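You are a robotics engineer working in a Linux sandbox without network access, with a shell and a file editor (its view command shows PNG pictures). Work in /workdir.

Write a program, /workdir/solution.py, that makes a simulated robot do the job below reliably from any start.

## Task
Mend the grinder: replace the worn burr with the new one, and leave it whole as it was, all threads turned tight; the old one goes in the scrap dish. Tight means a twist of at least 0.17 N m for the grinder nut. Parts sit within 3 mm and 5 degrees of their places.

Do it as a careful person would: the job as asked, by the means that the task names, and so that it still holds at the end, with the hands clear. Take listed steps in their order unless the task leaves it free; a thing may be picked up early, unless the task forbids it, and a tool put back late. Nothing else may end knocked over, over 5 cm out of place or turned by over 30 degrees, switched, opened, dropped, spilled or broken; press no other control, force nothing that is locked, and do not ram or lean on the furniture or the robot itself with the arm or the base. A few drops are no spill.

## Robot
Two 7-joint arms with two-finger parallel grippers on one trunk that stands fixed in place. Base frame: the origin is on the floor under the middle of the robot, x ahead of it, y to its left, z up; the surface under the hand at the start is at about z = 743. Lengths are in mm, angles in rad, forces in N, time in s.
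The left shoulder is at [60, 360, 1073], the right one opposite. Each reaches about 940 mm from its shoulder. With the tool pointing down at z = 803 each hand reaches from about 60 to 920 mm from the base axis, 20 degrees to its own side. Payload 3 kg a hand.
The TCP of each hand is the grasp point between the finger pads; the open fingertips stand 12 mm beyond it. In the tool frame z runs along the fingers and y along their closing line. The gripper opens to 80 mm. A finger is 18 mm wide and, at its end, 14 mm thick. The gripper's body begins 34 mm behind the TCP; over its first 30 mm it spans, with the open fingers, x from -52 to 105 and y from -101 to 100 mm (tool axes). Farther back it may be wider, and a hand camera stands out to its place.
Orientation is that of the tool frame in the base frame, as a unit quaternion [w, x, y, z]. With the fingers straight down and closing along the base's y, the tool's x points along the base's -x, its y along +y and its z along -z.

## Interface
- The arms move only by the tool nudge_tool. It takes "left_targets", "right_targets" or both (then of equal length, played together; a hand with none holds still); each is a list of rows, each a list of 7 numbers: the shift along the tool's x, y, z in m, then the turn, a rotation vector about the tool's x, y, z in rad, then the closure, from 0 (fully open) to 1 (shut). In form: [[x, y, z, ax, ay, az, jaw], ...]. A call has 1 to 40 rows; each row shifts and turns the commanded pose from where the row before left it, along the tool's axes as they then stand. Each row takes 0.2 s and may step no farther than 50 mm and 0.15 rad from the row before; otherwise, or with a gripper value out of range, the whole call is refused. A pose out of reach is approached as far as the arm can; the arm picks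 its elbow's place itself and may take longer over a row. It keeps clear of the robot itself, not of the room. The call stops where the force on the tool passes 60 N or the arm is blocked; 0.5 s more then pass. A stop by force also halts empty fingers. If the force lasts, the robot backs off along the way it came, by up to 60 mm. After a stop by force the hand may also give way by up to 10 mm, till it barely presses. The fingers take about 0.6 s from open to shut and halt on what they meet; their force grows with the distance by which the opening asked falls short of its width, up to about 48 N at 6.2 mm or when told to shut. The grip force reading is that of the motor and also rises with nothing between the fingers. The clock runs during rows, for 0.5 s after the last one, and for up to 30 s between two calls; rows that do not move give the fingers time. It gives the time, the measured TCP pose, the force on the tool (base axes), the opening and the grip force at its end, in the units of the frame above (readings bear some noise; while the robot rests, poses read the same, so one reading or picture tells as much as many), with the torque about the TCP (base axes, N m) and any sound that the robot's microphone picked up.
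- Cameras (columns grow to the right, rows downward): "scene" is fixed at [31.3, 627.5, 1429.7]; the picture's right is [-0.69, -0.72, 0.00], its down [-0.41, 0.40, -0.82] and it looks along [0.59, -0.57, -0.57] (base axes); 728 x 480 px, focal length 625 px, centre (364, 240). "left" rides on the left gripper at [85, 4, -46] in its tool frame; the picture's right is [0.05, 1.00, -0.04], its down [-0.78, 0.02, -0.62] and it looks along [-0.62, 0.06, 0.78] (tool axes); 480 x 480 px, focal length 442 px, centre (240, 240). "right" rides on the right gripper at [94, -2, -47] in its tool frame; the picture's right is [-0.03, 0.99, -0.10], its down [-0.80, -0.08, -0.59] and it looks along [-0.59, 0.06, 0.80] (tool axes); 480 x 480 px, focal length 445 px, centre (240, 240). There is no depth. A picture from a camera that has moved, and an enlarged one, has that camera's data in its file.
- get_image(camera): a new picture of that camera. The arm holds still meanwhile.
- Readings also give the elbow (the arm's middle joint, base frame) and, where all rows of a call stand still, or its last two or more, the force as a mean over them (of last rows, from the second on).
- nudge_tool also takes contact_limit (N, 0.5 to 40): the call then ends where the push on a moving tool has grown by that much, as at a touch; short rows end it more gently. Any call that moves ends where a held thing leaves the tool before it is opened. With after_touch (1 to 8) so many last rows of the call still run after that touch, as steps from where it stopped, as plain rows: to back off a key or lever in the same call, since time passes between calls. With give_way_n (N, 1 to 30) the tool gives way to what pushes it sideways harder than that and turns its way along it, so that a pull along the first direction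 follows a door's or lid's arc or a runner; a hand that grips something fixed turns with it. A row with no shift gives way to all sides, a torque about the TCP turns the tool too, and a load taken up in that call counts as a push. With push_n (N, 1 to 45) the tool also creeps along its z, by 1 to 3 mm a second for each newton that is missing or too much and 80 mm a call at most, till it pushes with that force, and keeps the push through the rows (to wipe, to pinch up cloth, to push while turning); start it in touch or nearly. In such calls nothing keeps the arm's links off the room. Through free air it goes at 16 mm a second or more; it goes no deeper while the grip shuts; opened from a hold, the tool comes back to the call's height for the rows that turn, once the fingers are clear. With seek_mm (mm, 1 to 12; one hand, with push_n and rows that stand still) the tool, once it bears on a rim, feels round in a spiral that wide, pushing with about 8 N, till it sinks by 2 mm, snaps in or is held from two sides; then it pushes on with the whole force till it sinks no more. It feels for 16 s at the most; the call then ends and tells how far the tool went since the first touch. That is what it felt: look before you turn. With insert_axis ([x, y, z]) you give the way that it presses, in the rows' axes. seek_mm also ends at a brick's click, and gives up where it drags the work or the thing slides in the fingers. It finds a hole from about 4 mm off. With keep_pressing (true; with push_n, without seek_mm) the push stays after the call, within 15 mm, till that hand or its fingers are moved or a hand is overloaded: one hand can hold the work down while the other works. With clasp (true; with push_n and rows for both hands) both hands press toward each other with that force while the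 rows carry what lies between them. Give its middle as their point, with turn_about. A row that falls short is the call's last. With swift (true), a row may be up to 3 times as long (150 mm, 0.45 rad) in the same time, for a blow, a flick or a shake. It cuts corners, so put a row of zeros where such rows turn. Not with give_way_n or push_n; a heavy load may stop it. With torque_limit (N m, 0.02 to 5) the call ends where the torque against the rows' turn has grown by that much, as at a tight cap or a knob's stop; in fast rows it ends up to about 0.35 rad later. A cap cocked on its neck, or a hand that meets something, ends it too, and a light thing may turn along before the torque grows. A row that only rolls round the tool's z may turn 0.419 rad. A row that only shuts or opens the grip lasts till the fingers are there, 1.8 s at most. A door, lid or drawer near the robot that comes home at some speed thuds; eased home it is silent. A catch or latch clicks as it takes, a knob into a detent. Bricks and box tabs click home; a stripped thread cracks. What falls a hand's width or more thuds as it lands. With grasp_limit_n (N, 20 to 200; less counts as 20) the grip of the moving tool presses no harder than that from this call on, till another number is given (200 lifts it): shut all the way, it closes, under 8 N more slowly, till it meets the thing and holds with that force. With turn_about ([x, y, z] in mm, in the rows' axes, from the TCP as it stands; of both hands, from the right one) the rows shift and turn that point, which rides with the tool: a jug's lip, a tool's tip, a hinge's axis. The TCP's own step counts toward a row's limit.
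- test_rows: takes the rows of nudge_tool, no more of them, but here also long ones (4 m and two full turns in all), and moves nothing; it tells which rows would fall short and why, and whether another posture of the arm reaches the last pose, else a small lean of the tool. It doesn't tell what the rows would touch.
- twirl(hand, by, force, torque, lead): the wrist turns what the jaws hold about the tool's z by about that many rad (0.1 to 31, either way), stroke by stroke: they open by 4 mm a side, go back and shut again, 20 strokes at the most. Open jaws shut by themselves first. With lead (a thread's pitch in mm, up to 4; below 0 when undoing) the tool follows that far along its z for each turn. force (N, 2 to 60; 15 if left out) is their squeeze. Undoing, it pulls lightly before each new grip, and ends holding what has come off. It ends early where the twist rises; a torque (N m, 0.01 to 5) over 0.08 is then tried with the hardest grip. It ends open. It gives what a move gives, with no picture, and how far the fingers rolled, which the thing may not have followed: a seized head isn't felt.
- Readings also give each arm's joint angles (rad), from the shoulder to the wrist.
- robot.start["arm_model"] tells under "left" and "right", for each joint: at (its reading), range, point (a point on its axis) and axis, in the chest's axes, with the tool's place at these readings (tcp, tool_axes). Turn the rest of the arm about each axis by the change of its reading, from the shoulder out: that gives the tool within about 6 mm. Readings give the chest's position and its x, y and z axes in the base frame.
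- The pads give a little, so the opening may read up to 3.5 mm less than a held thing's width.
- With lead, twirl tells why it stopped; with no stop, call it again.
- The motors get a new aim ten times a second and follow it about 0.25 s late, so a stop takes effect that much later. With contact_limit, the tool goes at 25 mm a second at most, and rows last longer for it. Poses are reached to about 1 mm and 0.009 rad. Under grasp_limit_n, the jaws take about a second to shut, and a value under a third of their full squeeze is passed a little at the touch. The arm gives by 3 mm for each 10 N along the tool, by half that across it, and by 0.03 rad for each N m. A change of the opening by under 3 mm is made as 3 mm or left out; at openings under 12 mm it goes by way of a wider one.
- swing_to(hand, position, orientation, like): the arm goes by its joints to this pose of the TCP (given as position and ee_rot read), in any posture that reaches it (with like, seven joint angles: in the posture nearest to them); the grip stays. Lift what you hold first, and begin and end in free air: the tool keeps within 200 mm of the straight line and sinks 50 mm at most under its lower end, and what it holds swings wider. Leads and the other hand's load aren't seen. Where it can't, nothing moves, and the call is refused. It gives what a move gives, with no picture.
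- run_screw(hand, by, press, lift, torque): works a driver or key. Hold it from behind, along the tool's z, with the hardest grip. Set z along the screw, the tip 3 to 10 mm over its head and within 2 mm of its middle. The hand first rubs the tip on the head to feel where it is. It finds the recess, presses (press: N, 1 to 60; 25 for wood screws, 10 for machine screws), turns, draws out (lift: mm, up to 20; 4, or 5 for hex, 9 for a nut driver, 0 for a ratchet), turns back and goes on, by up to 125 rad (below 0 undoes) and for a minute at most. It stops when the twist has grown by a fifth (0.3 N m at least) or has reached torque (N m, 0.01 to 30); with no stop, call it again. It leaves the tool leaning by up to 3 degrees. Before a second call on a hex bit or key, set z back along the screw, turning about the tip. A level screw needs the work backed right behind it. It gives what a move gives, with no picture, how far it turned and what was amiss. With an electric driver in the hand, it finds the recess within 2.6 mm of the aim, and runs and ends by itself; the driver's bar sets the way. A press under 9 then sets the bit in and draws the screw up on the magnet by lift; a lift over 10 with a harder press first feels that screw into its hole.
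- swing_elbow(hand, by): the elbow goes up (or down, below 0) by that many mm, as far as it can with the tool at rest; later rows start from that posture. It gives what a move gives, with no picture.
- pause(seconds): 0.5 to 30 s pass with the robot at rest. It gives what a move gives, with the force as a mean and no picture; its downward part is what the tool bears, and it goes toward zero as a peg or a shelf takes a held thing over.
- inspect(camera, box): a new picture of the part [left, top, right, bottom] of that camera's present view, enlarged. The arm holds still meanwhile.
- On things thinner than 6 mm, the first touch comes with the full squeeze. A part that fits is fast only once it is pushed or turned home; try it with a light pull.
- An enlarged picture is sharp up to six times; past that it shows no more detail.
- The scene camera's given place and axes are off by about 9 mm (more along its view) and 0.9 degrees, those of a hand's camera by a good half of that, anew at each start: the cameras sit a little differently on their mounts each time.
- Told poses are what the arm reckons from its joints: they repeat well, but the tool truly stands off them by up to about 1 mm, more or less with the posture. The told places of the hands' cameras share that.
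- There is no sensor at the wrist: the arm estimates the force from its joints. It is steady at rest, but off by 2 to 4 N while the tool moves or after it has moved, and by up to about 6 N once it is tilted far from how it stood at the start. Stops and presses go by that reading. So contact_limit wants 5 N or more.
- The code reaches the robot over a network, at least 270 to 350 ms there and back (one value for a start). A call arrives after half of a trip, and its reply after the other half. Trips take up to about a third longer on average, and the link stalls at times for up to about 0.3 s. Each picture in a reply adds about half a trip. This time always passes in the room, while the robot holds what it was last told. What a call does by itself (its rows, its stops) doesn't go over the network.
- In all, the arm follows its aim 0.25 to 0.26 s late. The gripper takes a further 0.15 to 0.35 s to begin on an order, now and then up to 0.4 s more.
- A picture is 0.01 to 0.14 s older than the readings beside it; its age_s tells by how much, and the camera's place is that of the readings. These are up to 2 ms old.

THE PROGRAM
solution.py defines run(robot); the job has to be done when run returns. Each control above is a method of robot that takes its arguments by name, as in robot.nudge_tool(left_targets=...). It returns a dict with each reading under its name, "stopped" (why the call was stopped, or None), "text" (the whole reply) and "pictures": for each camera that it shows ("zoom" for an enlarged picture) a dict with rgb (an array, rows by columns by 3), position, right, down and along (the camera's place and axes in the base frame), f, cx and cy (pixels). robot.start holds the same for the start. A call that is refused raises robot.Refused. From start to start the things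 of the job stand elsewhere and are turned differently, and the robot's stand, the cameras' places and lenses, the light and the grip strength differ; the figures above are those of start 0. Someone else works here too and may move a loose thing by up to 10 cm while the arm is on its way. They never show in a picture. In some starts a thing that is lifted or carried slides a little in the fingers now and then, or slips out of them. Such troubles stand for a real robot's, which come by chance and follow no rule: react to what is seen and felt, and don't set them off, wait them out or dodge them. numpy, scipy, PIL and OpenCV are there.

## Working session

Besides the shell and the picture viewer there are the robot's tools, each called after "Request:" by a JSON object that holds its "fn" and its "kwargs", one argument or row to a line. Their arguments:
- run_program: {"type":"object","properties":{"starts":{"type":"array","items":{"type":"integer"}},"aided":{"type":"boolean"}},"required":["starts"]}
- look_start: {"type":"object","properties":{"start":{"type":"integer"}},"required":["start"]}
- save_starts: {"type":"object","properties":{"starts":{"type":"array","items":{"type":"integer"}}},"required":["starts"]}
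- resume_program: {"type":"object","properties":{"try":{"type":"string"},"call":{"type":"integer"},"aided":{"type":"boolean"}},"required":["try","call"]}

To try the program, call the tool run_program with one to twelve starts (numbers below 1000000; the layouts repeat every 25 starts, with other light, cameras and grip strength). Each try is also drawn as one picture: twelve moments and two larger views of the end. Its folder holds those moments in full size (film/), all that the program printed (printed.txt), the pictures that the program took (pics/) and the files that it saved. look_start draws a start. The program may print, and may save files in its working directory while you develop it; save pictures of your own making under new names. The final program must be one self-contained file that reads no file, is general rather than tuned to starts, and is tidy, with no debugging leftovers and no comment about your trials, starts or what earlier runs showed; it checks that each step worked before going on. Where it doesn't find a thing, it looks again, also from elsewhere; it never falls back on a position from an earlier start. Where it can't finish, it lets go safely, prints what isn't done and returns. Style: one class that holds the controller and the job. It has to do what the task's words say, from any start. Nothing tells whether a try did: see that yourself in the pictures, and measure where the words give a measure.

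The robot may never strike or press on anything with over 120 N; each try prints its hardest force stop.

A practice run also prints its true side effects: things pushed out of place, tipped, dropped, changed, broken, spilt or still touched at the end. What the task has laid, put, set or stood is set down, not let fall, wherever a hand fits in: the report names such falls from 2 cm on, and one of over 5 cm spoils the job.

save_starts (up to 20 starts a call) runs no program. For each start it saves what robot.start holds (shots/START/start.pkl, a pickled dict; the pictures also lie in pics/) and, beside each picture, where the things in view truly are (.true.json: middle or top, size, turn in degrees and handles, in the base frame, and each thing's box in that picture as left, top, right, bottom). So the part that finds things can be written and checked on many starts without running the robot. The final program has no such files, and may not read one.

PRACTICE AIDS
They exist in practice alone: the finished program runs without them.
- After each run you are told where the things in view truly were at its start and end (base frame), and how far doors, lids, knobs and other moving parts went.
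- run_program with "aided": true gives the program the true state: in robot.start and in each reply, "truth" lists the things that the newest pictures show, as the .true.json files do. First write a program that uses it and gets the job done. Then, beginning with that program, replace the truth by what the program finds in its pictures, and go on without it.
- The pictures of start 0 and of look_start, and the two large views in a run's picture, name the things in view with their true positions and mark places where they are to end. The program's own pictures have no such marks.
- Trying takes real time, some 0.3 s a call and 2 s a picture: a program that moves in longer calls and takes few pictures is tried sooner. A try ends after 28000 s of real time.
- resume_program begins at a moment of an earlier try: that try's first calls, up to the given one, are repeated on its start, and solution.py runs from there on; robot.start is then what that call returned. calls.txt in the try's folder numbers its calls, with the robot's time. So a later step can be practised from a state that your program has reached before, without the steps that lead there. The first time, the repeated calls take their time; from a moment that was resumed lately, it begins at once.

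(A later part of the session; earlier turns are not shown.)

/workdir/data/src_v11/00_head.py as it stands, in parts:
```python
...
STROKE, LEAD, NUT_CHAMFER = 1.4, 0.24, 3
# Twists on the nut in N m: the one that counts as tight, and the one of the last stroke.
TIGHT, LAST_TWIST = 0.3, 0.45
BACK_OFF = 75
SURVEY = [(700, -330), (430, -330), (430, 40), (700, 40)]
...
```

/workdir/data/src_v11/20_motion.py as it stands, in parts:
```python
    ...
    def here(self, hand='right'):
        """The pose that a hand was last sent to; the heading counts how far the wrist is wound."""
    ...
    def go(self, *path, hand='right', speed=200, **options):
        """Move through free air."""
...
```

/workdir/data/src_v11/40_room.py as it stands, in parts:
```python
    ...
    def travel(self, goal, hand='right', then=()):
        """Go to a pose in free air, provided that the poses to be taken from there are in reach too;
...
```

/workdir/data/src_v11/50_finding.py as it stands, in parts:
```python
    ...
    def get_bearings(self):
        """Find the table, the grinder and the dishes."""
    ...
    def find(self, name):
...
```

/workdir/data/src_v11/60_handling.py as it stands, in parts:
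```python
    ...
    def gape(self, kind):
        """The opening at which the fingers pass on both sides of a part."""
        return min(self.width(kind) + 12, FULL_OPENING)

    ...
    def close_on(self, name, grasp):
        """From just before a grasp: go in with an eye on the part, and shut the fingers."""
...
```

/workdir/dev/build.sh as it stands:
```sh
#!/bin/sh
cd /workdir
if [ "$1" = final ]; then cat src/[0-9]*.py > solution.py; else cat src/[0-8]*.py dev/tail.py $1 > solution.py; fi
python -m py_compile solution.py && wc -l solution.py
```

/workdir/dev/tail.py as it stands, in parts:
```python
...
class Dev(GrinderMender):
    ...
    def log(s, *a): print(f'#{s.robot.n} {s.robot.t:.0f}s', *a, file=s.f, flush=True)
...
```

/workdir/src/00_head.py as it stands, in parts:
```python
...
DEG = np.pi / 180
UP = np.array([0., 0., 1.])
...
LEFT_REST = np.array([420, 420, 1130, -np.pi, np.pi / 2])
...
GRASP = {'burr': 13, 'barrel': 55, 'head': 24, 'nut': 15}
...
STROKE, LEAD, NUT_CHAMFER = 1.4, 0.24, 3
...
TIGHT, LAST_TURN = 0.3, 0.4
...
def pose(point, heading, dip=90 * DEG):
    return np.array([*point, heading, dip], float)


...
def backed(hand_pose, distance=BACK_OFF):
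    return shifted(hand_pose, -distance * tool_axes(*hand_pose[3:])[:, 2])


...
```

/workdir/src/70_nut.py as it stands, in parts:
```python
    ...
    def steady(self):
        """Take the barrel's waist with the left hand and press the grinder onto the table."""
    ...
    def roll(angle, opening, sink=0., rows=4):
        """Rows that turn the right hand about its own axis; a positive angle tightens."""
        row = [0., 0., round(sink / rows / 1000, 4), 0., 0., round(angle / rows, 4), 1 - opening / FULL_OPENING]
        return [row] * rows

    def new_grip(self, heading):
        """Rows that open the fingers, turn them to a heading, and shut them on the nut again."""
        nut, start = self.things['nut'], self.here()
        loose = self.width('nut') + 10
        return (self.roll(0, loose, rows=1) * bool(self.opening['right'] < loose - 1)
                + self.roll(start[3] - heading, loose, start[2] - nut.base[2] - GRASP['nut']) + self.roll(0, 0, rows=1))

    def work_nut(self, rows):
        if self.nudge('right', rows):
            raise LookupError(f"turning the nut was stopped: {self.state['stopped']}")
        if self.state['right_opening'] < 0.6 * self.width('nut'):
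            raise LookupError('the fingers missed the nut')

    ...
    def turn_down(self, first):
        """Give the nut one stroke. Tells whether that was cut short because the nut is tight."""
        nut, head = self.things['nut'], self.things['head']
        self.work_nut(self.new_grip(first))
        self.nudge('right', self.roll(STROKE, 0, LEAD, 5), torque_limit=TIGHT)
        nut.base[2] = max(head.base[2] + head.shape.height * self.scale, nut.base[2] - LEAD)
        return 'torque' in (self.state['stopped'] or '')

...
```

Request:
{"fn": "run_program", "kwargs": {
  "starts": [3,59,79,97,164,182,210,215],
  "aided": true
}}

```text
start 3: the program ran to its end; ended at 621 s after 250 calls; force stops 0; side effects: mill barrel is still touched; picture: runs/065_start3/film.png
truly, at the start (base frame, mm): grinder foot middle [531.0, -129.0, 831.0], turned -122.0 degrees; burr middle [455.0, 15.0, 763.0], turned 172.0 degrees; grinder barrel middle [531.0, -129.0, 819.0], turned -122.0 degrees; grinder head middle [531.0, -129.0, 881.0], turned -122.0 degrees; grinder nut middle [531.0, -129.0, 911.0], turned -122.0 degrees; mill scrap top [695.0, -181.0, 753.0], turned -69.0 degrees
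truly, at the end (base frame, mm): grinder foot middle [532.0, -131.0, 831.0], turned -123.0 degrees; burr middle [455.0, 15.0, 763.0], turned 172.0 degrees; grinder barrel middle [533.0, -131.0, 819.0], turned -123.0 degrees; grinder head middle [533.0, -131.0, 881.0], turned -123.0 degrees; grinder nut middle [532.0, -131.0, 911.0], turned -162.0 degrees; mill scrap top [695.0, -181.0, 753.0], turned -69.0 degrees; spares dish middle [484.0, 18.0, 755.0], turned -106.0 degrees; scrap dish middle [695.0, -181.0, 755.0], turned -69.0 degrees; grinder leaflet middle [956.0, -160.0, 886.0], turned -96.0 degrees

start 59: the program ran to its end; ended at 608 s after 244 calls; force stops 0; side effects: mill barrel is still touched; picture: runs/065_start59/film.png
truly, at the start (base frame, mm): grinder foot middle [658.0, -89.0, 814.0], turned -34.0 degrees; burr middle [565.0, 49.0, 749.0], turned -24.0 degrees; grinder barrel middle [658.0, -89.0, 802.0], turned -34.0 degrees; grinder head middle [658.0, -89.0, 862.0], turned -34.0 degrees; grinder nut middle [658.0, -89.0, 891.0], turned -34.0 degrees; mill scrap top [773.0, 24.0, 740.0], turned -73.0 degrees; spares dish middle [570.0, 35.0, 742.0], turned -69.0 degrees
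truly, at the end (base frame, mm): grinder foot middle [660.0, -91.0, 814.0], turned -31.0 degrees; burr middle [565.0, 49.0, 749.0], turned -24.0 degrees; grinder barrel middle [661.0, -91.0, 802.0], turned -33.0 degrees; grinder head middle [661.0, -91.0, 862.0], turned -33.0 degrees; grinder nut middle [660.0, -91.0, 890.0], turned -110.0 degrees; mill scrap top [773.0, 24.0, 740.0], turned -73.0 degrees; spares dish middle [570.0, 35.0, 742.0], turned -69.0 degrees; scrap dish middle [773.0, 24.0, 742.0], turned -73.0 degrees; grinder leaflet middle [1063.0, 72.0, 873.0], turned -76.0 degrees

start 79: the program ran to its end; ended at 685 s after 273 calls; force stops 0; side effects: mill barrel is still touched; picture: runs/065_start79/film.png
truly, at the start (base frame, mm): grinder foot middle [585.0, -84.0, 828.0], turned -28.0 degrees; burr middle [422.0, -8.0, 762.0], turned 58.0 degrees; grinder barrel middle [585.0, -84.0, 817.0], turned -28.0 degrees; grinder head middle [585.0, -84.0, 877.0], turned -28.0 degrees; grinder nut middle [585.0, -84.0, 906.0], turned -173.0 degrees; mill scrap top [686.0, 59.0, 753.0], turned -60.0 degrees; scrap dish middle [686.0, 59.0, 755.0], turned -60.0 degrees
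truly, at the end (base frame, mm): grinder foot middle [586.0, -84.0, 828.0], turned -27.0 degrees; burr middle [422.0, -8.0, 762.0], turned 58.0 degrees; grinder barrel middle [587.0, -85.0, 817.0], turned -26.0 degrees; grinder head middle [586.0, -85.0, 877.0], turned -26.0 degrees; grinder nut middle [586.0, -84.0, 906.0], turned -59.0 degrees; mill scrap top [686.0, 59.0, 753.0], turned -60.0 degrees; spares dish middle [439.0, 5.0, 755.0], turned -62.0 degrees; scrap dish middle [686.0, 59.0, 755.0], turned -60.0 degrees; grinder leaflet middle [879.0, 78.0, 875.0], turned -57.0 degrees

start 97: the program ran to its end; ended at 644 s after 255 calls; force stops 0; side effects: mill barrel is still touched; picture: runs/065_start97/film.png
truly, at the start (base frame, mm): grinder foot middle [560.0, 25.0, 823.0], turned -109.0 degrees; burr middle [540.0, 194.0, 758.0], turned -87.0 degrees; grinder barrel middle [560.0, 25.0, 811.0], turned -109.0 degrees; grinder head middle [560.0, 25.0, 870.0], turned -109.0 degrees; grinder nut middle [560.0, 25.0, 899.0], turned 155.0 degrees; mill scrap top [698.0, 141.0, 749.0], turned -151.0 degrees; spares dish middle [524.0, 208.0, 751.0], turned -73.0 degrees; scrap dish middle [698.0, 141.0, 751.0], turned -151.0 degrees
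truly, at the end (base frame, mm): grinder foot middle [561.0, 24.0, 822.0], turned -111.0 degrees; burr middle [540.0, 194.0, 758.0], turned -87.0 degrees; grinder barrel middle [563.0, 23.0, 811.0], turned -111.0 degrees; grinder head middle [562.0, 24.0, 870.0], turned -111.0 degrees; grinder nut middle [561.0, 24.0, 898.0], turned -160.0 degrees; mill scrap top [698.0, 141.0, 749.0], turned -151.0 degrees; scrap dish middle [698.0, 141.0, 751.0], turned -151.0 degrees; spares dish middle [524.0, 208.0, 751.0], turned -73.0 degrees; grinder leaflet middle [912.0, 78.0, 870.0], turned -79.0 degrees

start 164: the program ran to its end; ended at 590 s after 241 calls; force stops 0; side effects: mill barrel is still touched; picture: runs/065_start164/film.png
truly, at the start (base frame, mm): grinder foot middle [713.0, -97.0, 811.0], turned -3.0 degrees; burr middle [525.0, -7.0, 746.0], turned -18.0 degrees; grinder barrel middle [713.0, -97.0, 799.0], turned -3.0 degrees; grinder head middle [713.0, -97.0, 859.0], turned -3.0 degrees; grinder nut middle [713.0, -97.0, 887.0], turned -3.0 degrees; mill scrap top [699.0, 134.0, 737.0], turned -19.0 degrees; scrap dish middle [699.0, 134.0, 739.0], turned -19.0 degrees; spares dish middle [543.0, -27.0, 739.0], turned -36.0 degrees
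truly, at the end (base frame, mm): grinder foot middle [713.0, -98.0, 811.0], turned -4.0 degrees; burr middle [525.0, -7.0, 746.0], turned -18.0 degrees; grinder barrel middle [713.0, -99.0, 799.0], turned -5.0 degrees; grinder head middle [713.0, -99.0, 859.0], turned -5.0 degrees; grinder nut middle [713.0, -98.0, 887.0], turned -65.0 degrees; mill scrap top [699.0, 134.0, 737.0], turned -19.0 degrees; spares dish middle [543.0, -27.0, 739.0], turned -36.0 degrees; scrap dish middle [699.0, 134.0, 739.0], turned -19.0 degrees; grinder leaflet middle [949.0, 191.0, 866.0], turned -49.0 degrees

start 182: the program ran to its end; ended at 679 s after 267 calls; force stops 0; side effects: mill barrel is still touched; picture: runs/065_start182/film.png
truly, at the start (base frame, mm): grinder foot middle [477.0, 57.0, 824.0], turned -114.0 degrees; burr middle [317.0, 22.0, 761.0], turned -19.0 degrees; grinder barrel middle [477.0, 57.0, 813.0], turned -114.0 degrees; grinder head middle [477.0, 57.0, 871.0], turned -114.0 degrees; grinder nut middle [477.0, 57.0, 900.0], turned 96.0 degrees; mill scrap top [515.0, 201.0, 752.0], turned -75.0 degrees; box leaflet middle [878.0, -322.0, 879.0], turned -81.0 degrees; scrap dish middle [515.0, 201.0, 754.0], turned -75.0 degrees; grinder leaflet middle [779.0, 107.0, 879.0], turned -84.0 degrees
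truly, at the end (base frame, mm): grinder foot middle [479.0, 56.0, 824.0], turned -112.0 degrees; burr middle [317.0, 22.0, 761.0], turned -19.0 degrees; grinder barrel middle [479.0, 55.0, 813.0], turned -112.0 degrees; grinder head middle [479.0, 56.0, 871.0], turned -112.0 degrees; grinder nut middle [479.0, 56.0, 899.0], turned -172.0 degrees; mill scrap top [515.0, 201.0, 752.0], turned -75.0 degrees; spares dish middle [346.0, 26.0, 754.0], turned -81.0 degrees; scrap dish middle [515.0, 201.0, 754.0], turned -75.0 degrees; grinder leaflet middle [779.0, 107.0, 879.0], turned -84.0 degrees

start 210: the program ran to its end; ended at 650 s after 257 calls; force stops 0; side effects: mill barrel is still touched; picture: runs/065_start210/film.png
truly, at the start (base frame, mm): grinder foot middle [501.0, 32.0, 825.0], turned -81.0 degrees; burr middle [401.0, 138.0, 760.0], turned -119.0 degrees; grinder barrel middle [501.0, 32.0, 813.0], turned -81.0 degrees; grinder head middle [501.0, 32.0, 873.0], turned -81.0 degrees; grinder nut middle [501.0, 32.0, 903.0], turned -163.0 degrees; mill scrap top [558.0, 224.0, 750.0], turned 105.0 degrees; scrap dish middle [558.0, 224.0, 752.0], turned 105.0 degrees; spares dish middle [424.0, 132.0, 752.0], turned -66.0 degrees
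truly, at the end (base frame, mm): grinder foot middle [501.0, 30.0, 825.0], turned -82.0 degrees; burr middle [401.0, 138.0, 760.0], turned -119.0 degrees; grinder barrel middle [502.0, 30.0, 813.0], turned -83.0 degrees; grinder head middle [502.0, 30.0, 873.0], turned -83.0 degrees; grinder nut middle [501.0, 30.0, 902.0], turned -154.0 degrees; mill scrap top [558.0, 224.0, 750.0], turned 105.0 degrees; spares dish middle [424.0, 132.0, 752.0], turned -66.0 degrees; scrap dish middle [558.0, 224.0, 752.0], turned 105.0 degrees; grinder leaflet middle [860.0, 223.0, 884.0], turned -78.0 degrees

start 215: the program ran to its end; ended at 600 s after 239 calls; force stops 0; side effects: mill barrel is still touched; picture: runs/065_start215/film.png
truly, at the start (base frame, mm): grinder foot middle [579.0, 74.0, 820.0], turned -83.0 degrees; burr middle [460.0, 78.0, 753.0], turned -166.0 degrees; grinder barrel middle [579.0, 74.0, 808.0], turned -83.0 degrees; grinder head middle [579.0, 74.0, 870.0], turned -83.0 degrees; grinder nut middle [579.0, 74.0, 899.0], turned -83.0 degrees; mill scrap top [685.0, 120.0, 744.0], turned -66.0 degrees; spares dish middle [467.0, 97.0, 746.0], turned -36.0 degrees; scrap dish middle [685.0, 120.0, 746.0], turned -66.0 degrees
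truly, at the end (base frame, mm): grinder foot middle [580.0, 74.0, 820.0], turned -78.0 degrees; burr middle [460.0, 78.0, 753.0], turned -166.0 degrees; grinder barrel middle [581.0, 74.0, 808.0], turned -77.0 degrees; grinder head middle [581.0, 74.0, 870.0], turned -77.0 degrees; grinder nut middle [580.0, 74.0, 899.0], turned -111.0 degrees; mill scrap top [685.0, 120.0, 744.0], turned -66.0 degrees; scrap dish middle [685.0, 120.0, 746.0], turned -66.0 degrees; spares dish middle [467.0, 97.0, 746.0], turned -36.0 degrees; grinder leaflet middle [927.0, 91.0, 874.0], turned -86.0 degrees
```

```bash
cd /workdir && cp data/solution_v11.py solution.py && for f in runs/065_*/log.txt; do echo "$(echo $f | cut -d/ -f2) $(grep 'RES tight' $f | awk '{printf "%s ", $5}')"; done; echo; grep -h "RES tight" runs/065_*/log.txt | sort -k5,5nr | head -14 | cut -d' ' -f5-; grep -ci "crack" runs/06[45]_*/log.txt | cut -d: -f2 | tr '\n' ' '
```

```text
065_start164 -64 -54 -83 -57 -58 -81 -50 -55 -59 -66 -55 -50 -69 -81 -61 
065_start182 -69 -67 -68 -80 -76 -74 -73 -68 -70 -79 -80 -77 -76 -81 -60 
065_start210 -71 -65 -65 -56 -70 -59 -50 -61 -75 -69 -70 -76 -70 -73 -72 
065_start215 -41 -39 -41 -21 -40 -44 -26 -33 -45 -40 -31 -43 -41 -40 -33 
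065_start3 -38 -38 -37 -38 -34 -39 -38 -39 -39 -39 -38 -37 -39 -39 -39 
065_start59 -87 -71 -92 -93 -84 -67 -74 -57 -81 -82 -76 -48 -92 -87 -79 
065_start79 -40 -45 -45 -37 -45 -42 -45 -45 -47 -47 -44 -45 -41 -35 -32 
065_start97 -46 -47 -47 -47 -41 -40 -48 -45 -40 -48 -49 -30 -41 -34 -49 

-21 | 81 F0 T-19 T-23 T-17 T-19
-26 | 38 F-33 T-33 T-17 T-30 T-18
-30 | 35 T-22 T-38 T-24 T-18
-31 | 35 T-32 T-34 T-20 T-31
-32 | 71 F-9 T-33 T-20 T-31 T-32
-33 | 34 T-33 T-33 T-33 T-33
-33 | 89 F9 T-28 T-17 T-33 T-33
-34 | 29 T-29 T-33 T-34 T-34
-34 | 38 F-26 T-25 T-24 T-26 T-33
-35 | 59 F-15 T-30 T-36 T-35 T-35
-37 | 60 T1 T-33 T-37 T-37
-37 | 38 T-27 T-31 T-36 T-36
-37 | 36 F-28 T-34 T-36 T-37 T-37
-38 | 35 T-22 T-31 T-37 F-38 T-38
0 0 0 0 0 0 0 0 0 0 0 0 0 0 0 0 0 0 0 0 
```

```bash
cd /workdir
cp data/src_v11/* src/ && diff -r src data/src_v11
cat > dev/x_last.py <<'EOF'

def RESUME(m):
    T = m.robot.T; rng = np.random.default_rng(int(abs(m.robot.start['pictures']['right']['f']) * 10))
    m.go(LEFT_REST, hand='left'); m.get_bearings(); m.find('nut'); m.steady()
    nut = m.things['nut']
    lo = m.steadying[3] + 2 * np.pi - STROKE / 2; hi = lo + STROKE
    grasp = pose(nut.base + UP * GRASP['nut'], lo); m.opening['right'] = m.gape('nut')
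    m.travel(backed(grasp), then=[grasp]); m.close_on('nut', grasp)
    yaw = lambda: int((T['grinder nut']['yaw'] - T['grinder foot']['yaw'] + 260) % 360 - 260)
    resisted = []
    while sum(resisted[-5:]) < 3 and len(resisted) < 25: resisted.append(m.turn_down(hi, TIGHT))
    for k in range(39):
        to = rng.uniform(-30, -15)
        for _ in range(3):
            left = (to - yaw()) * DEG
            if left < 7 * DEG: break
            m.work_nut(m.new_grip(lo + rng.uniform(0, 0.4)) + m.roll(-min(left, 1.1), 0))
        limit = (0.45, 0.7, 0.7)[k % 3]; before = yaw(); first = hi + rng.uniform(-0.2, 0.2)
        r = m.turn_down(first, limit); turned = int((first - m.here()[3]) / DEG)
        m.log('RES last', limit, before, r, turned, yaw())
    out = []
    for k in range(4):
        m.work_nut(m.new_grip(hi) + m.roll(STROKE, 0, 0, 5)); out.append(yaw())
    m.log('RES unlimited', *out)
EOF
dev/build.sh dev/x_last.py
```

```text
1662 solution.py
```

Request:
{"fn": "run_program", "kwargs": {
  "starts": [59,69,72,79,97,182,215,220],
  "aided": true
}}

```text
start 59: the program ran to its end; ended at 488 s after 174 calls; force stops 0; side effects: mill barrel is still touched; mill nut is still touched; picture: runs/066_start59/film.png
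truly, at the start (base frame, mm): grinder foot middle [658.0, -89.0, 814.0], turned -34.0 degrees; burr middle [565.0, 49.0, 749.0], turned -24.0 degrees; grinder barrel middle [658.0, -89.0, 802.0], turned -34.0 degrees; grinder head middle [658.0, -89.0, 862.0], turned -34.0 degrees; grinder nut middle [658.0, -89.0, 891.0], turned -34.0 degrees; mill scrap top [773.0, 24.0, 740.0], turned -73.0 degrees; spares dish middle [570.0, 35.0, 742.0], turned -69.0 degrees
truly, at the end (base frame, mm): grinder foot middle [660.0, -91.0, 814.0], turned -32.0 degrees; burr middle [565.0, 49.0, 749.0], turned -24.0 degrees; grinder barrel middle [660.0, -91.0, 802.0], turned -33.0 degrees; grinder head middle [660.0, -91.0, 862.0], turned -33.0 degrees; grinder nut middle [660.0, -91.0, 890.0], turned -165.0 degrees; mill scrap top [773.0, 24.0, 740.0], turned -73.0 degrees; spares dish middle [570.0, 35.0, 742.0], turned -69.0 degrees; scrap dish middle [773.0, 24.0, 742.0], turned -73.0 degrees; grinder leaflet middle [1063.0, 72.0, 873.0], turned -76.0 degrees

start 69: the program ran to its end; ended at 686 s after 217 calls; force stops 0; side effects: mill barrel is still touched; mill nut is still touched; picture: runs/066_start69/film.png
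truly, at the start (base frame, mm): grinder foot middle [533.0, -114.0, 811.0], turned -109.0 degrees; burr middle [479.0, 107.0, 745.0], turned 32.0 degrees; grinder barrel middle [533.0, -114.0, 799.0], turned -109.0 degrees; grinder head middle [533.0, -114.0, 860.0], turned -109.0 degrees; grinder nut middle [533.0, -114.0, 889.0], turned -109.0 degrees; mill scrap top [645.0, -18.0, 736.0], turned -94.0 degrees; spares dish middle [466.0, 115.0, 738.0], turned -102.0 degrees; scrap dish middle [645.0, -18.0, 738.0], turned -94.0 degrees
truly, at the end (base frame, mm): grinder foot middle [536.0, -114.0, 811.0], turned -115.0 degrees; burr middle [479.0, 107.0, 745.0], turned 32.0 degrees; grinder barrel middle [536.0, -114.0, 799.0], turned -115.0 degrees; grinder head middle [536.0, -114.0, 860.0], turned -115.0 degrees; grinder nut middle [536.0, -114.0, 889.0], turned -168.0 degrees; mill scrap top [645.0, -18.0, 736.0], turned -94.0 degrees; scrap dish middle [645.0, -18.0, 738.0], turned -94.0 degrees; spares dish middle [466.0, 115.0, 738.0], turned -102.0 degrees; grinder leaflet middle [937.0, -65.0, 869.0], turned -96.0 degrees

start 72: the program ran to its end; ended at 698 s after 227 calls; force stops 0; side effects: mill barrel is still touched; mill nut is still touched; picture: runs/066_start72/film.png
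truly, at the start (base frame, mm): grinder foot middle [560.0, 25.0, 823.0], turned -109.0 degrees; burr middle [540.0, 194.0, 758.0], turned -87.0 degrees; grinder barrel middle [560.0, 25.0, 811.0], turned -109.0 degrees; grinder head middle [560.0, 25.0, 870.0], turned -109.0 degrees; grinder nut middle [560.0, 25.0, 899.0], turned 155.0 degrees; mill scrap top [698.0, 141.0, 749.0], turned -151.0 degrees; spares dish middle [524.0, 208.0, 751.0], turned -73.0 degrees; scrap dish middle [698.0, 141.0, 751.0], turned -151.0 degrees
truly, at the end (base frame, mm): grinder foot middle [561.0, 25.0, 822.0], turned -111.0 degrees; burr middle [540.0, 194.0, 758.0], turned -87.0 degrees; grinder barrel middle [560.0, 25.0, 811.0], turned -111.0 degrees; grinder head middle [560.0, 25.0, 870.0], turned -111.0 degrees; grinder nut middle [561.0, 25.0, 898.0], turned -155.0 degrees; mill scrap top [698.0, 141.0, 749.0], turned -151.0 degrees; scrap dish middle [698.0, 141.0, 751.0], turned -151.0 degrees; spares dish middle [524.0, 208.0, 751.0], turned -73.0 degrees; grinder leaflet middle [912.0, 78.0, 870.0], turned -79.0 degrees

start 79: the program ran to its end; ended at 728 s after 238 calls; force stops 0; side effects: mill barrel is still touched; mill nut is still touched; picture: runs/066_start79/film.png
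truly, at the start (base frame, mm): grinder foot middle [585.0, -84.0, 828.0], turned -28.0 degrees; burr middle [422.0, -8.0, 762.0], turned 58.0 degrees; grinder barrel middle [585.0, -84.0, 817.0], turned -28.0 degrees; grinder head middle [585.0, -84.0, 877.0], turned -28.0 degrees; grinder nut middle [585.0, -84.0, 906.0], turned -173.0 degrees; mill scrap top [686.0, 59.0, 753.0], turned -60.0 degrees; scrap dish middle [686.0, 59.0, 755.0], turned -60.0 degrees
truly, at the end (base frame, mm): grinder foot middle [587.0, -83.0, 828.0], turned -32.0 degrees; burr middle [422.0, -8.0, 762.0], turned 58.0 degrees; grinder barrel middle [588.0, -84.0, 817.0], turned -32.0 degrees; grinder head middle [587.0, -84.0, 877.0], turned -32.0 degrees; grinder nut middle [587.0, -83.0, 906.0], turned -80.0 degrees; mill scrap top [686.0, 59.0, 753.0], turned -60.0 degrees; spares dish middle [439.0, 5.0, 755.0], turned -62.0 degrees; scrap dish middle [686.0, 59.0, 755.0], turned -60.0 degrees; grinder leaflet middle [879.0, 78.0, 875.0], turned -57.0 degrees

start 97: the program ran to its end; ended at 657 s after 215 calls; force stops 0; side effects: mill barrel is still touched; mill nut is still touched; picture: runs/066_start97/film.png
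truly, at the start (base frame, mm): grinder foot middle [560.0, 25.0, 823.0], turned -109.0 degrees; burr middle [540.0, 194.0, 758.0], turned -87.0 degrees; grinder barrel middle [560.0, 25.0, 811.0], turned -109.0 degrees; grinder head middle [560.0, 25.0, 870.0], turned -109.0 degrees; grinder nut middle [560.0, 25.0, 899.0], turned 155.0 degrees; mill scrap top [698.0, 141.0, 749.0], turned -151.0 degrees; spares dish middle [524.0, 208.0, 751.0], turned -73.0 degrees; scrap dish middle [698.0, 141.0, 751.0], turned -151.0 degrees
truly, at the end (base frame, mm): grinder foot middle [561.0, 24.0, 822.0], turned -111.0 degrees; burr middle [540.0, 194.0, 758.0], turned -87.0 degrees; grinder barrel middle [562.0, 24.0, 811.0], turned -111.0 degrees; grinder head middle [561.0, 24.0, 870.0], turned -111.0 degrees; grinder nut middle [561.0, 24.0, 898.0], turned -158.0 degrees; mill scrap top [698.0, 141.0, 749.0], turned -151.0 degrees; scrap dish middle [698.0, 141.0, 751.0], turned -151.0 degrees; spares dish middle [524.0, 208.0, 751.0], turned -73.0 degrees; grinder leaflet middle [912.0, 78.0, 870.0], turned -79.0 degrees

start 182: the program ran to its end; ended at 646 s after 214 calls; force stops 0; side effects: mill barrel is still touched; mill nut is still touched; picture: runs/066_start182/film.png
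truly, at the start (base frame, mm): grinder foot middle [477.0, 57.0, 824.0], turned -114.0 degrees; burr middle [317.0, 22.0, 761.0], turned -19.0 degrees; grinder barrel middle [477.0, 57.0, 813.0], turned -114.0 degrees; grinder head middle [477.0, 57.0, 871.0], turned -114.0 degrees; grinder nut middle [477.0, 57.0, 900.0], turned 96.0 degrees; mill scrap top [515.0, 201.0, 752.0], turned -75.0 degrees; box leaflet middle [878.0, -322.0, 879.0], turned -81.0 degrees; scrap dish middle [515.0, 201.0, 754.0], turned -75.0 degrees; grinder leaflet middle [779.0, 107.0, 879.0], turned -84.0 degrees
truly, at the end (base frame, mm): grinder foot middle [479.0, 56.0, 825.0], turned -113.0 degrees; burr middle [317.0, 22.0, 761.0], turned -19.0 degrees; grinder barrel middle [479.0, 56.0, 813.0], turned -113.0 degrees; grinder head middle [479.0, 56.0, 871.0], turned -113.0 degrees; grinder nut middle [478.0, 56.0, 899.0], turned 154.0 degrees; mill scrap top [515.0, 201.0, 752.0], turned -75.0 degrees; spares dish middle [346.0, 26.0, 754.0], turned -81.0 degrees; scrap dish middle [515.0, 201.0, 754.0], turned -75.0 degrees; grinder leaflet middle [779.0, 107.0, 879.0], turned -84.0 degrees

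start 215: the program ran to its end; ended at 828 s after 251 calls; force stops 0; side effects: mill barrel is still touched; mill nut is still touched; picture: runs/066_start215/film.png
truly, at the start (base frame, mm): grinder foot middle [579.0, 74.0, 820.0], turned -83.0 degrees; burr middle [460.0, 78.0, 753.0], turned -166.0 degrees; grinder barrel middle [579.0, 74.0, 808.0], turned -83.0 degrees; grinder head middle [579.0, 74.0, 870.0], turned -83.0 degrees; grinder nut middle [579.0, 74.0, 899.0], turned -83.0 degrees; mill scrap top [685.0, 120.0, 744.0], turned -66.0 degrees; spares dish middle [467.0, 97.0, 746.0], turned -36.0 degrees; scrap dish middle [685.0, 120.0, 746.0], turned -66.0 degrees
truly, at the end (base frame, mm): grinder foot middle [581.0, 75.0, 820.0], turned -77.0 degrees; burr middle [460.0, 78.0, 753.0], turned -166.0 degrees; grinder barrel middle [581.0, 74.0, 808.0], turned -77.0 degrees; grinder head middle [581.0, 74.0, 870.0], turned -77.0 degrees; grinder nut middle [581.0, 75.0, 899.0], turned -122.0 degrees; mill scrap top [685.0, 120.0, 744.0], turned -66.0 degrees; scrap dish middle [685.0, 120.0, 746.0], turned -66.0 degrees; spares dish middle [467.0, 97.0, 746.0], turned -36.0 degrees; grinder leaflet middle [927.0, 91.0, 874.0], turned -86.0 degrees

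start 220: the program ran to its end; ended at 667 s after 220 calls; force stops 0; side effects: mill barrel is still touched; mill nut is still touched; picture: runs/066_start220/film.png
truly, at the start (base frame, mm): grinder foot middle [587.0, -63.0, 824.0], turned -71.0 degrees; burr middle [398.0, 70.0, 759.0], turned 137.0 degrees; grinder barrel middle [587.0, -63.0, 813.0], turned -71.0 degrees; grinder head middle [587.0, -63.0, 873.0], turned -71.0 degrees; grinder nut middle [587.0, -63.0, 901.0], turned -71.0 degrees; mill scrap top [681.0, 127.0, 750.0], turned -71.0 degrees; scrap dish middle [681.0, 127.0, 752.0], turned -71.0 degrees; spares dish middle [412.0, 67.0, 752.0], turned -77.0 degrees
truly, at the end (base frame, mm): grinder foot middle [589.0, -65.0, 824.0], turned -73.0 degrees; burr middle [398.0, 70.0, 759.0], turned 137.0 degrees; grinder barrel middle [589.0, -65.0, 813.0], turned -73.0 degrees; grinder head middle [589.0, -65.0, 873.0], turned -73.0 degrees; grinder nut middle [589.0, -65.0, 901.0], turned -133.0 degrees; mill scrap top [681.0, 127.0, 750.0], turned -71.0 degrees; scrap dish middle [681.0, 127.0, 752.0], turned -71.0 degrees; spares dish middle [412.0, 67.0, 752.0], turned -77.0 degrees; grinder leaflet middle [925.0, 41.0, 883.0], turned -83.0 degrees
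```

```bash
cd /workdir && cp data/solution_v11.py solution.py && python - <<'EOF'
import glob
for f in sorted(glob.glob('runs/066_*/log.txt')):
    L=open(f).read().split('\n'); R=[l.split()[4:] for l in L if 'RES last' in l]
    print(f.split('/')[1], 'crack' in ' '.join(L).lower(), *[l.split('RES')[1] for l in L if 'RES unlim' in l])
    for lim in ('0.45','0.7'):
        print('  ',lim,*[f"{-int(r[4])}{r[2][0]}" for r in sorted((r for r in R if r[0]==lim),key=lambda r:-int(r[4]))])
EOF
```

```text
066_start182 False  unlimited -91 -92 -92 -93
   0.45 38T 46T 49T 56T 56T 58T 58T 65T 68T 73T 73T 76T 77T
   0.7 71F 71F 71F 72F 75F 75F 75F 76F 76T 77F 77F 77T 77F 77F 77T 77F 77F 77F 77F 78F 78F 79F 79F 87F 87F 87F
066_start215 False  unlimited -44 -44 -45 -45
   0.45 39T 41T 42T 42T 42F 43T 43F 43F 43T 43T 43T 44T 44T
   0.7 40F 40F 42F 42F 43F 43F 43F 43F 43F 43F 43F 43F 43F 43F 43F 43F 43F 43F 44F 44F 44F 44F 44F 44F 44F 45F
066_start220 False  unlimited -59 -59 -60 -60
   0.45 27T 35T 38T 39T 40T 44T 44T 46T 48T 49T 51T 51T 51T
   0.7 47T 51F 51T 52T 52F 52T 52F 52T 52F 52F 53F 53F 53F 53F 53T 54F 54T 54F 54T 55F 55T 55T 55F 56F 56F 58T
066_start59 False  unlimited -131 -131 -132 -133
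   0.45 41T 43T 45T 46T 47T 49T 51T 52T 55T 57T 62T 62T 67T
   0.7 53T 53T 55T 57T 58T 60T 64T 65T 68T 69T 70T 72T 73T 74T 74T 75T 78T 78T 78T 79T 81T 82T 82T 83T 87T 95T
066_start69 False  unlimited -52 -52 -53 -53
   0.45 25T 29T 37T 41T 43T 46T 47T 47T 47T 48T 48T 48F 51F
   0.7 45T 46F 46F 47F 48F 48F 48F 49F 49T 49F 49F 49F 49F 50F 50F 50F 50F 50F 50F 50F 50F 50F 51F 51F 51F 51F
066_start72 False  unlimited -42 -42 -43 -44
   0.45 32T 38F 39F 40T 40T 41T 41F 41T 41T 41T 41T 43F 44F
   0.7 39F 40F 40F 40F 40F 41F 41F 41F 41F 41F 41F 41F 41F 41F 41F 41F 41F 41F 41F 41F 42F 42F 42F 42F 43F 43F
066_start79 False  unlimited -47 -47 -48 -48
   0.45 37T 40T 41T 42T 42T 42T 43T 43T 43T 44F 45F 45T 46F
   0.7 41F 42F 43F 43F 43F 43F 43F 43F 43F 43F 43F 44F 44F 44F 44F 44F 44F 44F 44F 44T 44F 44F 45F 45F 47F 47F
066_start97 False  unlimited -46 -46 -47 -47
   0.45 31T 39T 42T 44T 45T 45T 46F 46F 46F 46F 48F 48F 49F
   0.7 45F 45F 46F 46F 46F 46F 46F 46F 46F 46F 46F 46F 47F 47F 47F 47F 48F 48F 48F 48F 48F 48F 49F 49F 50F 50F
```

```bash
cd /workdir && diff -r src data/src_v11; python - <<'EOF'
p='src/00_head.py'; s=open(p).read()
a='''# Twists on the nut in N m: the one that counts as tight, and the one of the last stroke.
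TIGHT, LAST_TWIST = 0.3, 0.45
'''
b='''# By how many N m the twist has to grow in a stroke for the nut to count as tight, and in the last stroke.
# That one takes more, since the fingers can twist the nut backward as they shut on it.
TIGHT, LAST_TWIST = 0.3, 0.7
'''
assert s.count(a)==1 or s.count(b)==1
open(p,'w').write(s.replace(a,b))
EOF
dev/build.sh final && python dev/lint.py solution.py; diff solution.py data/solution_v11.py; cp solution.py data/solution_v12.py; rm -rf data/src_v12; cp -r src data/src_v12
```

```text
1576 solution.py
66,68c66,67
< # By how many N m the twist has to grow in a stroke for the nut to count as tight, and in the last stroke.
< # That one takes more, since the fingers can twist the nut backward as they shut on it.
< TIGHT, LAST_TWIST = 0.3, 0.7
---
> # Twists on the nut in N m: the one that counts as tight, and the one of the last stroke.
> TIGHT, LAST_TWIST = 0.3, 0.45
```

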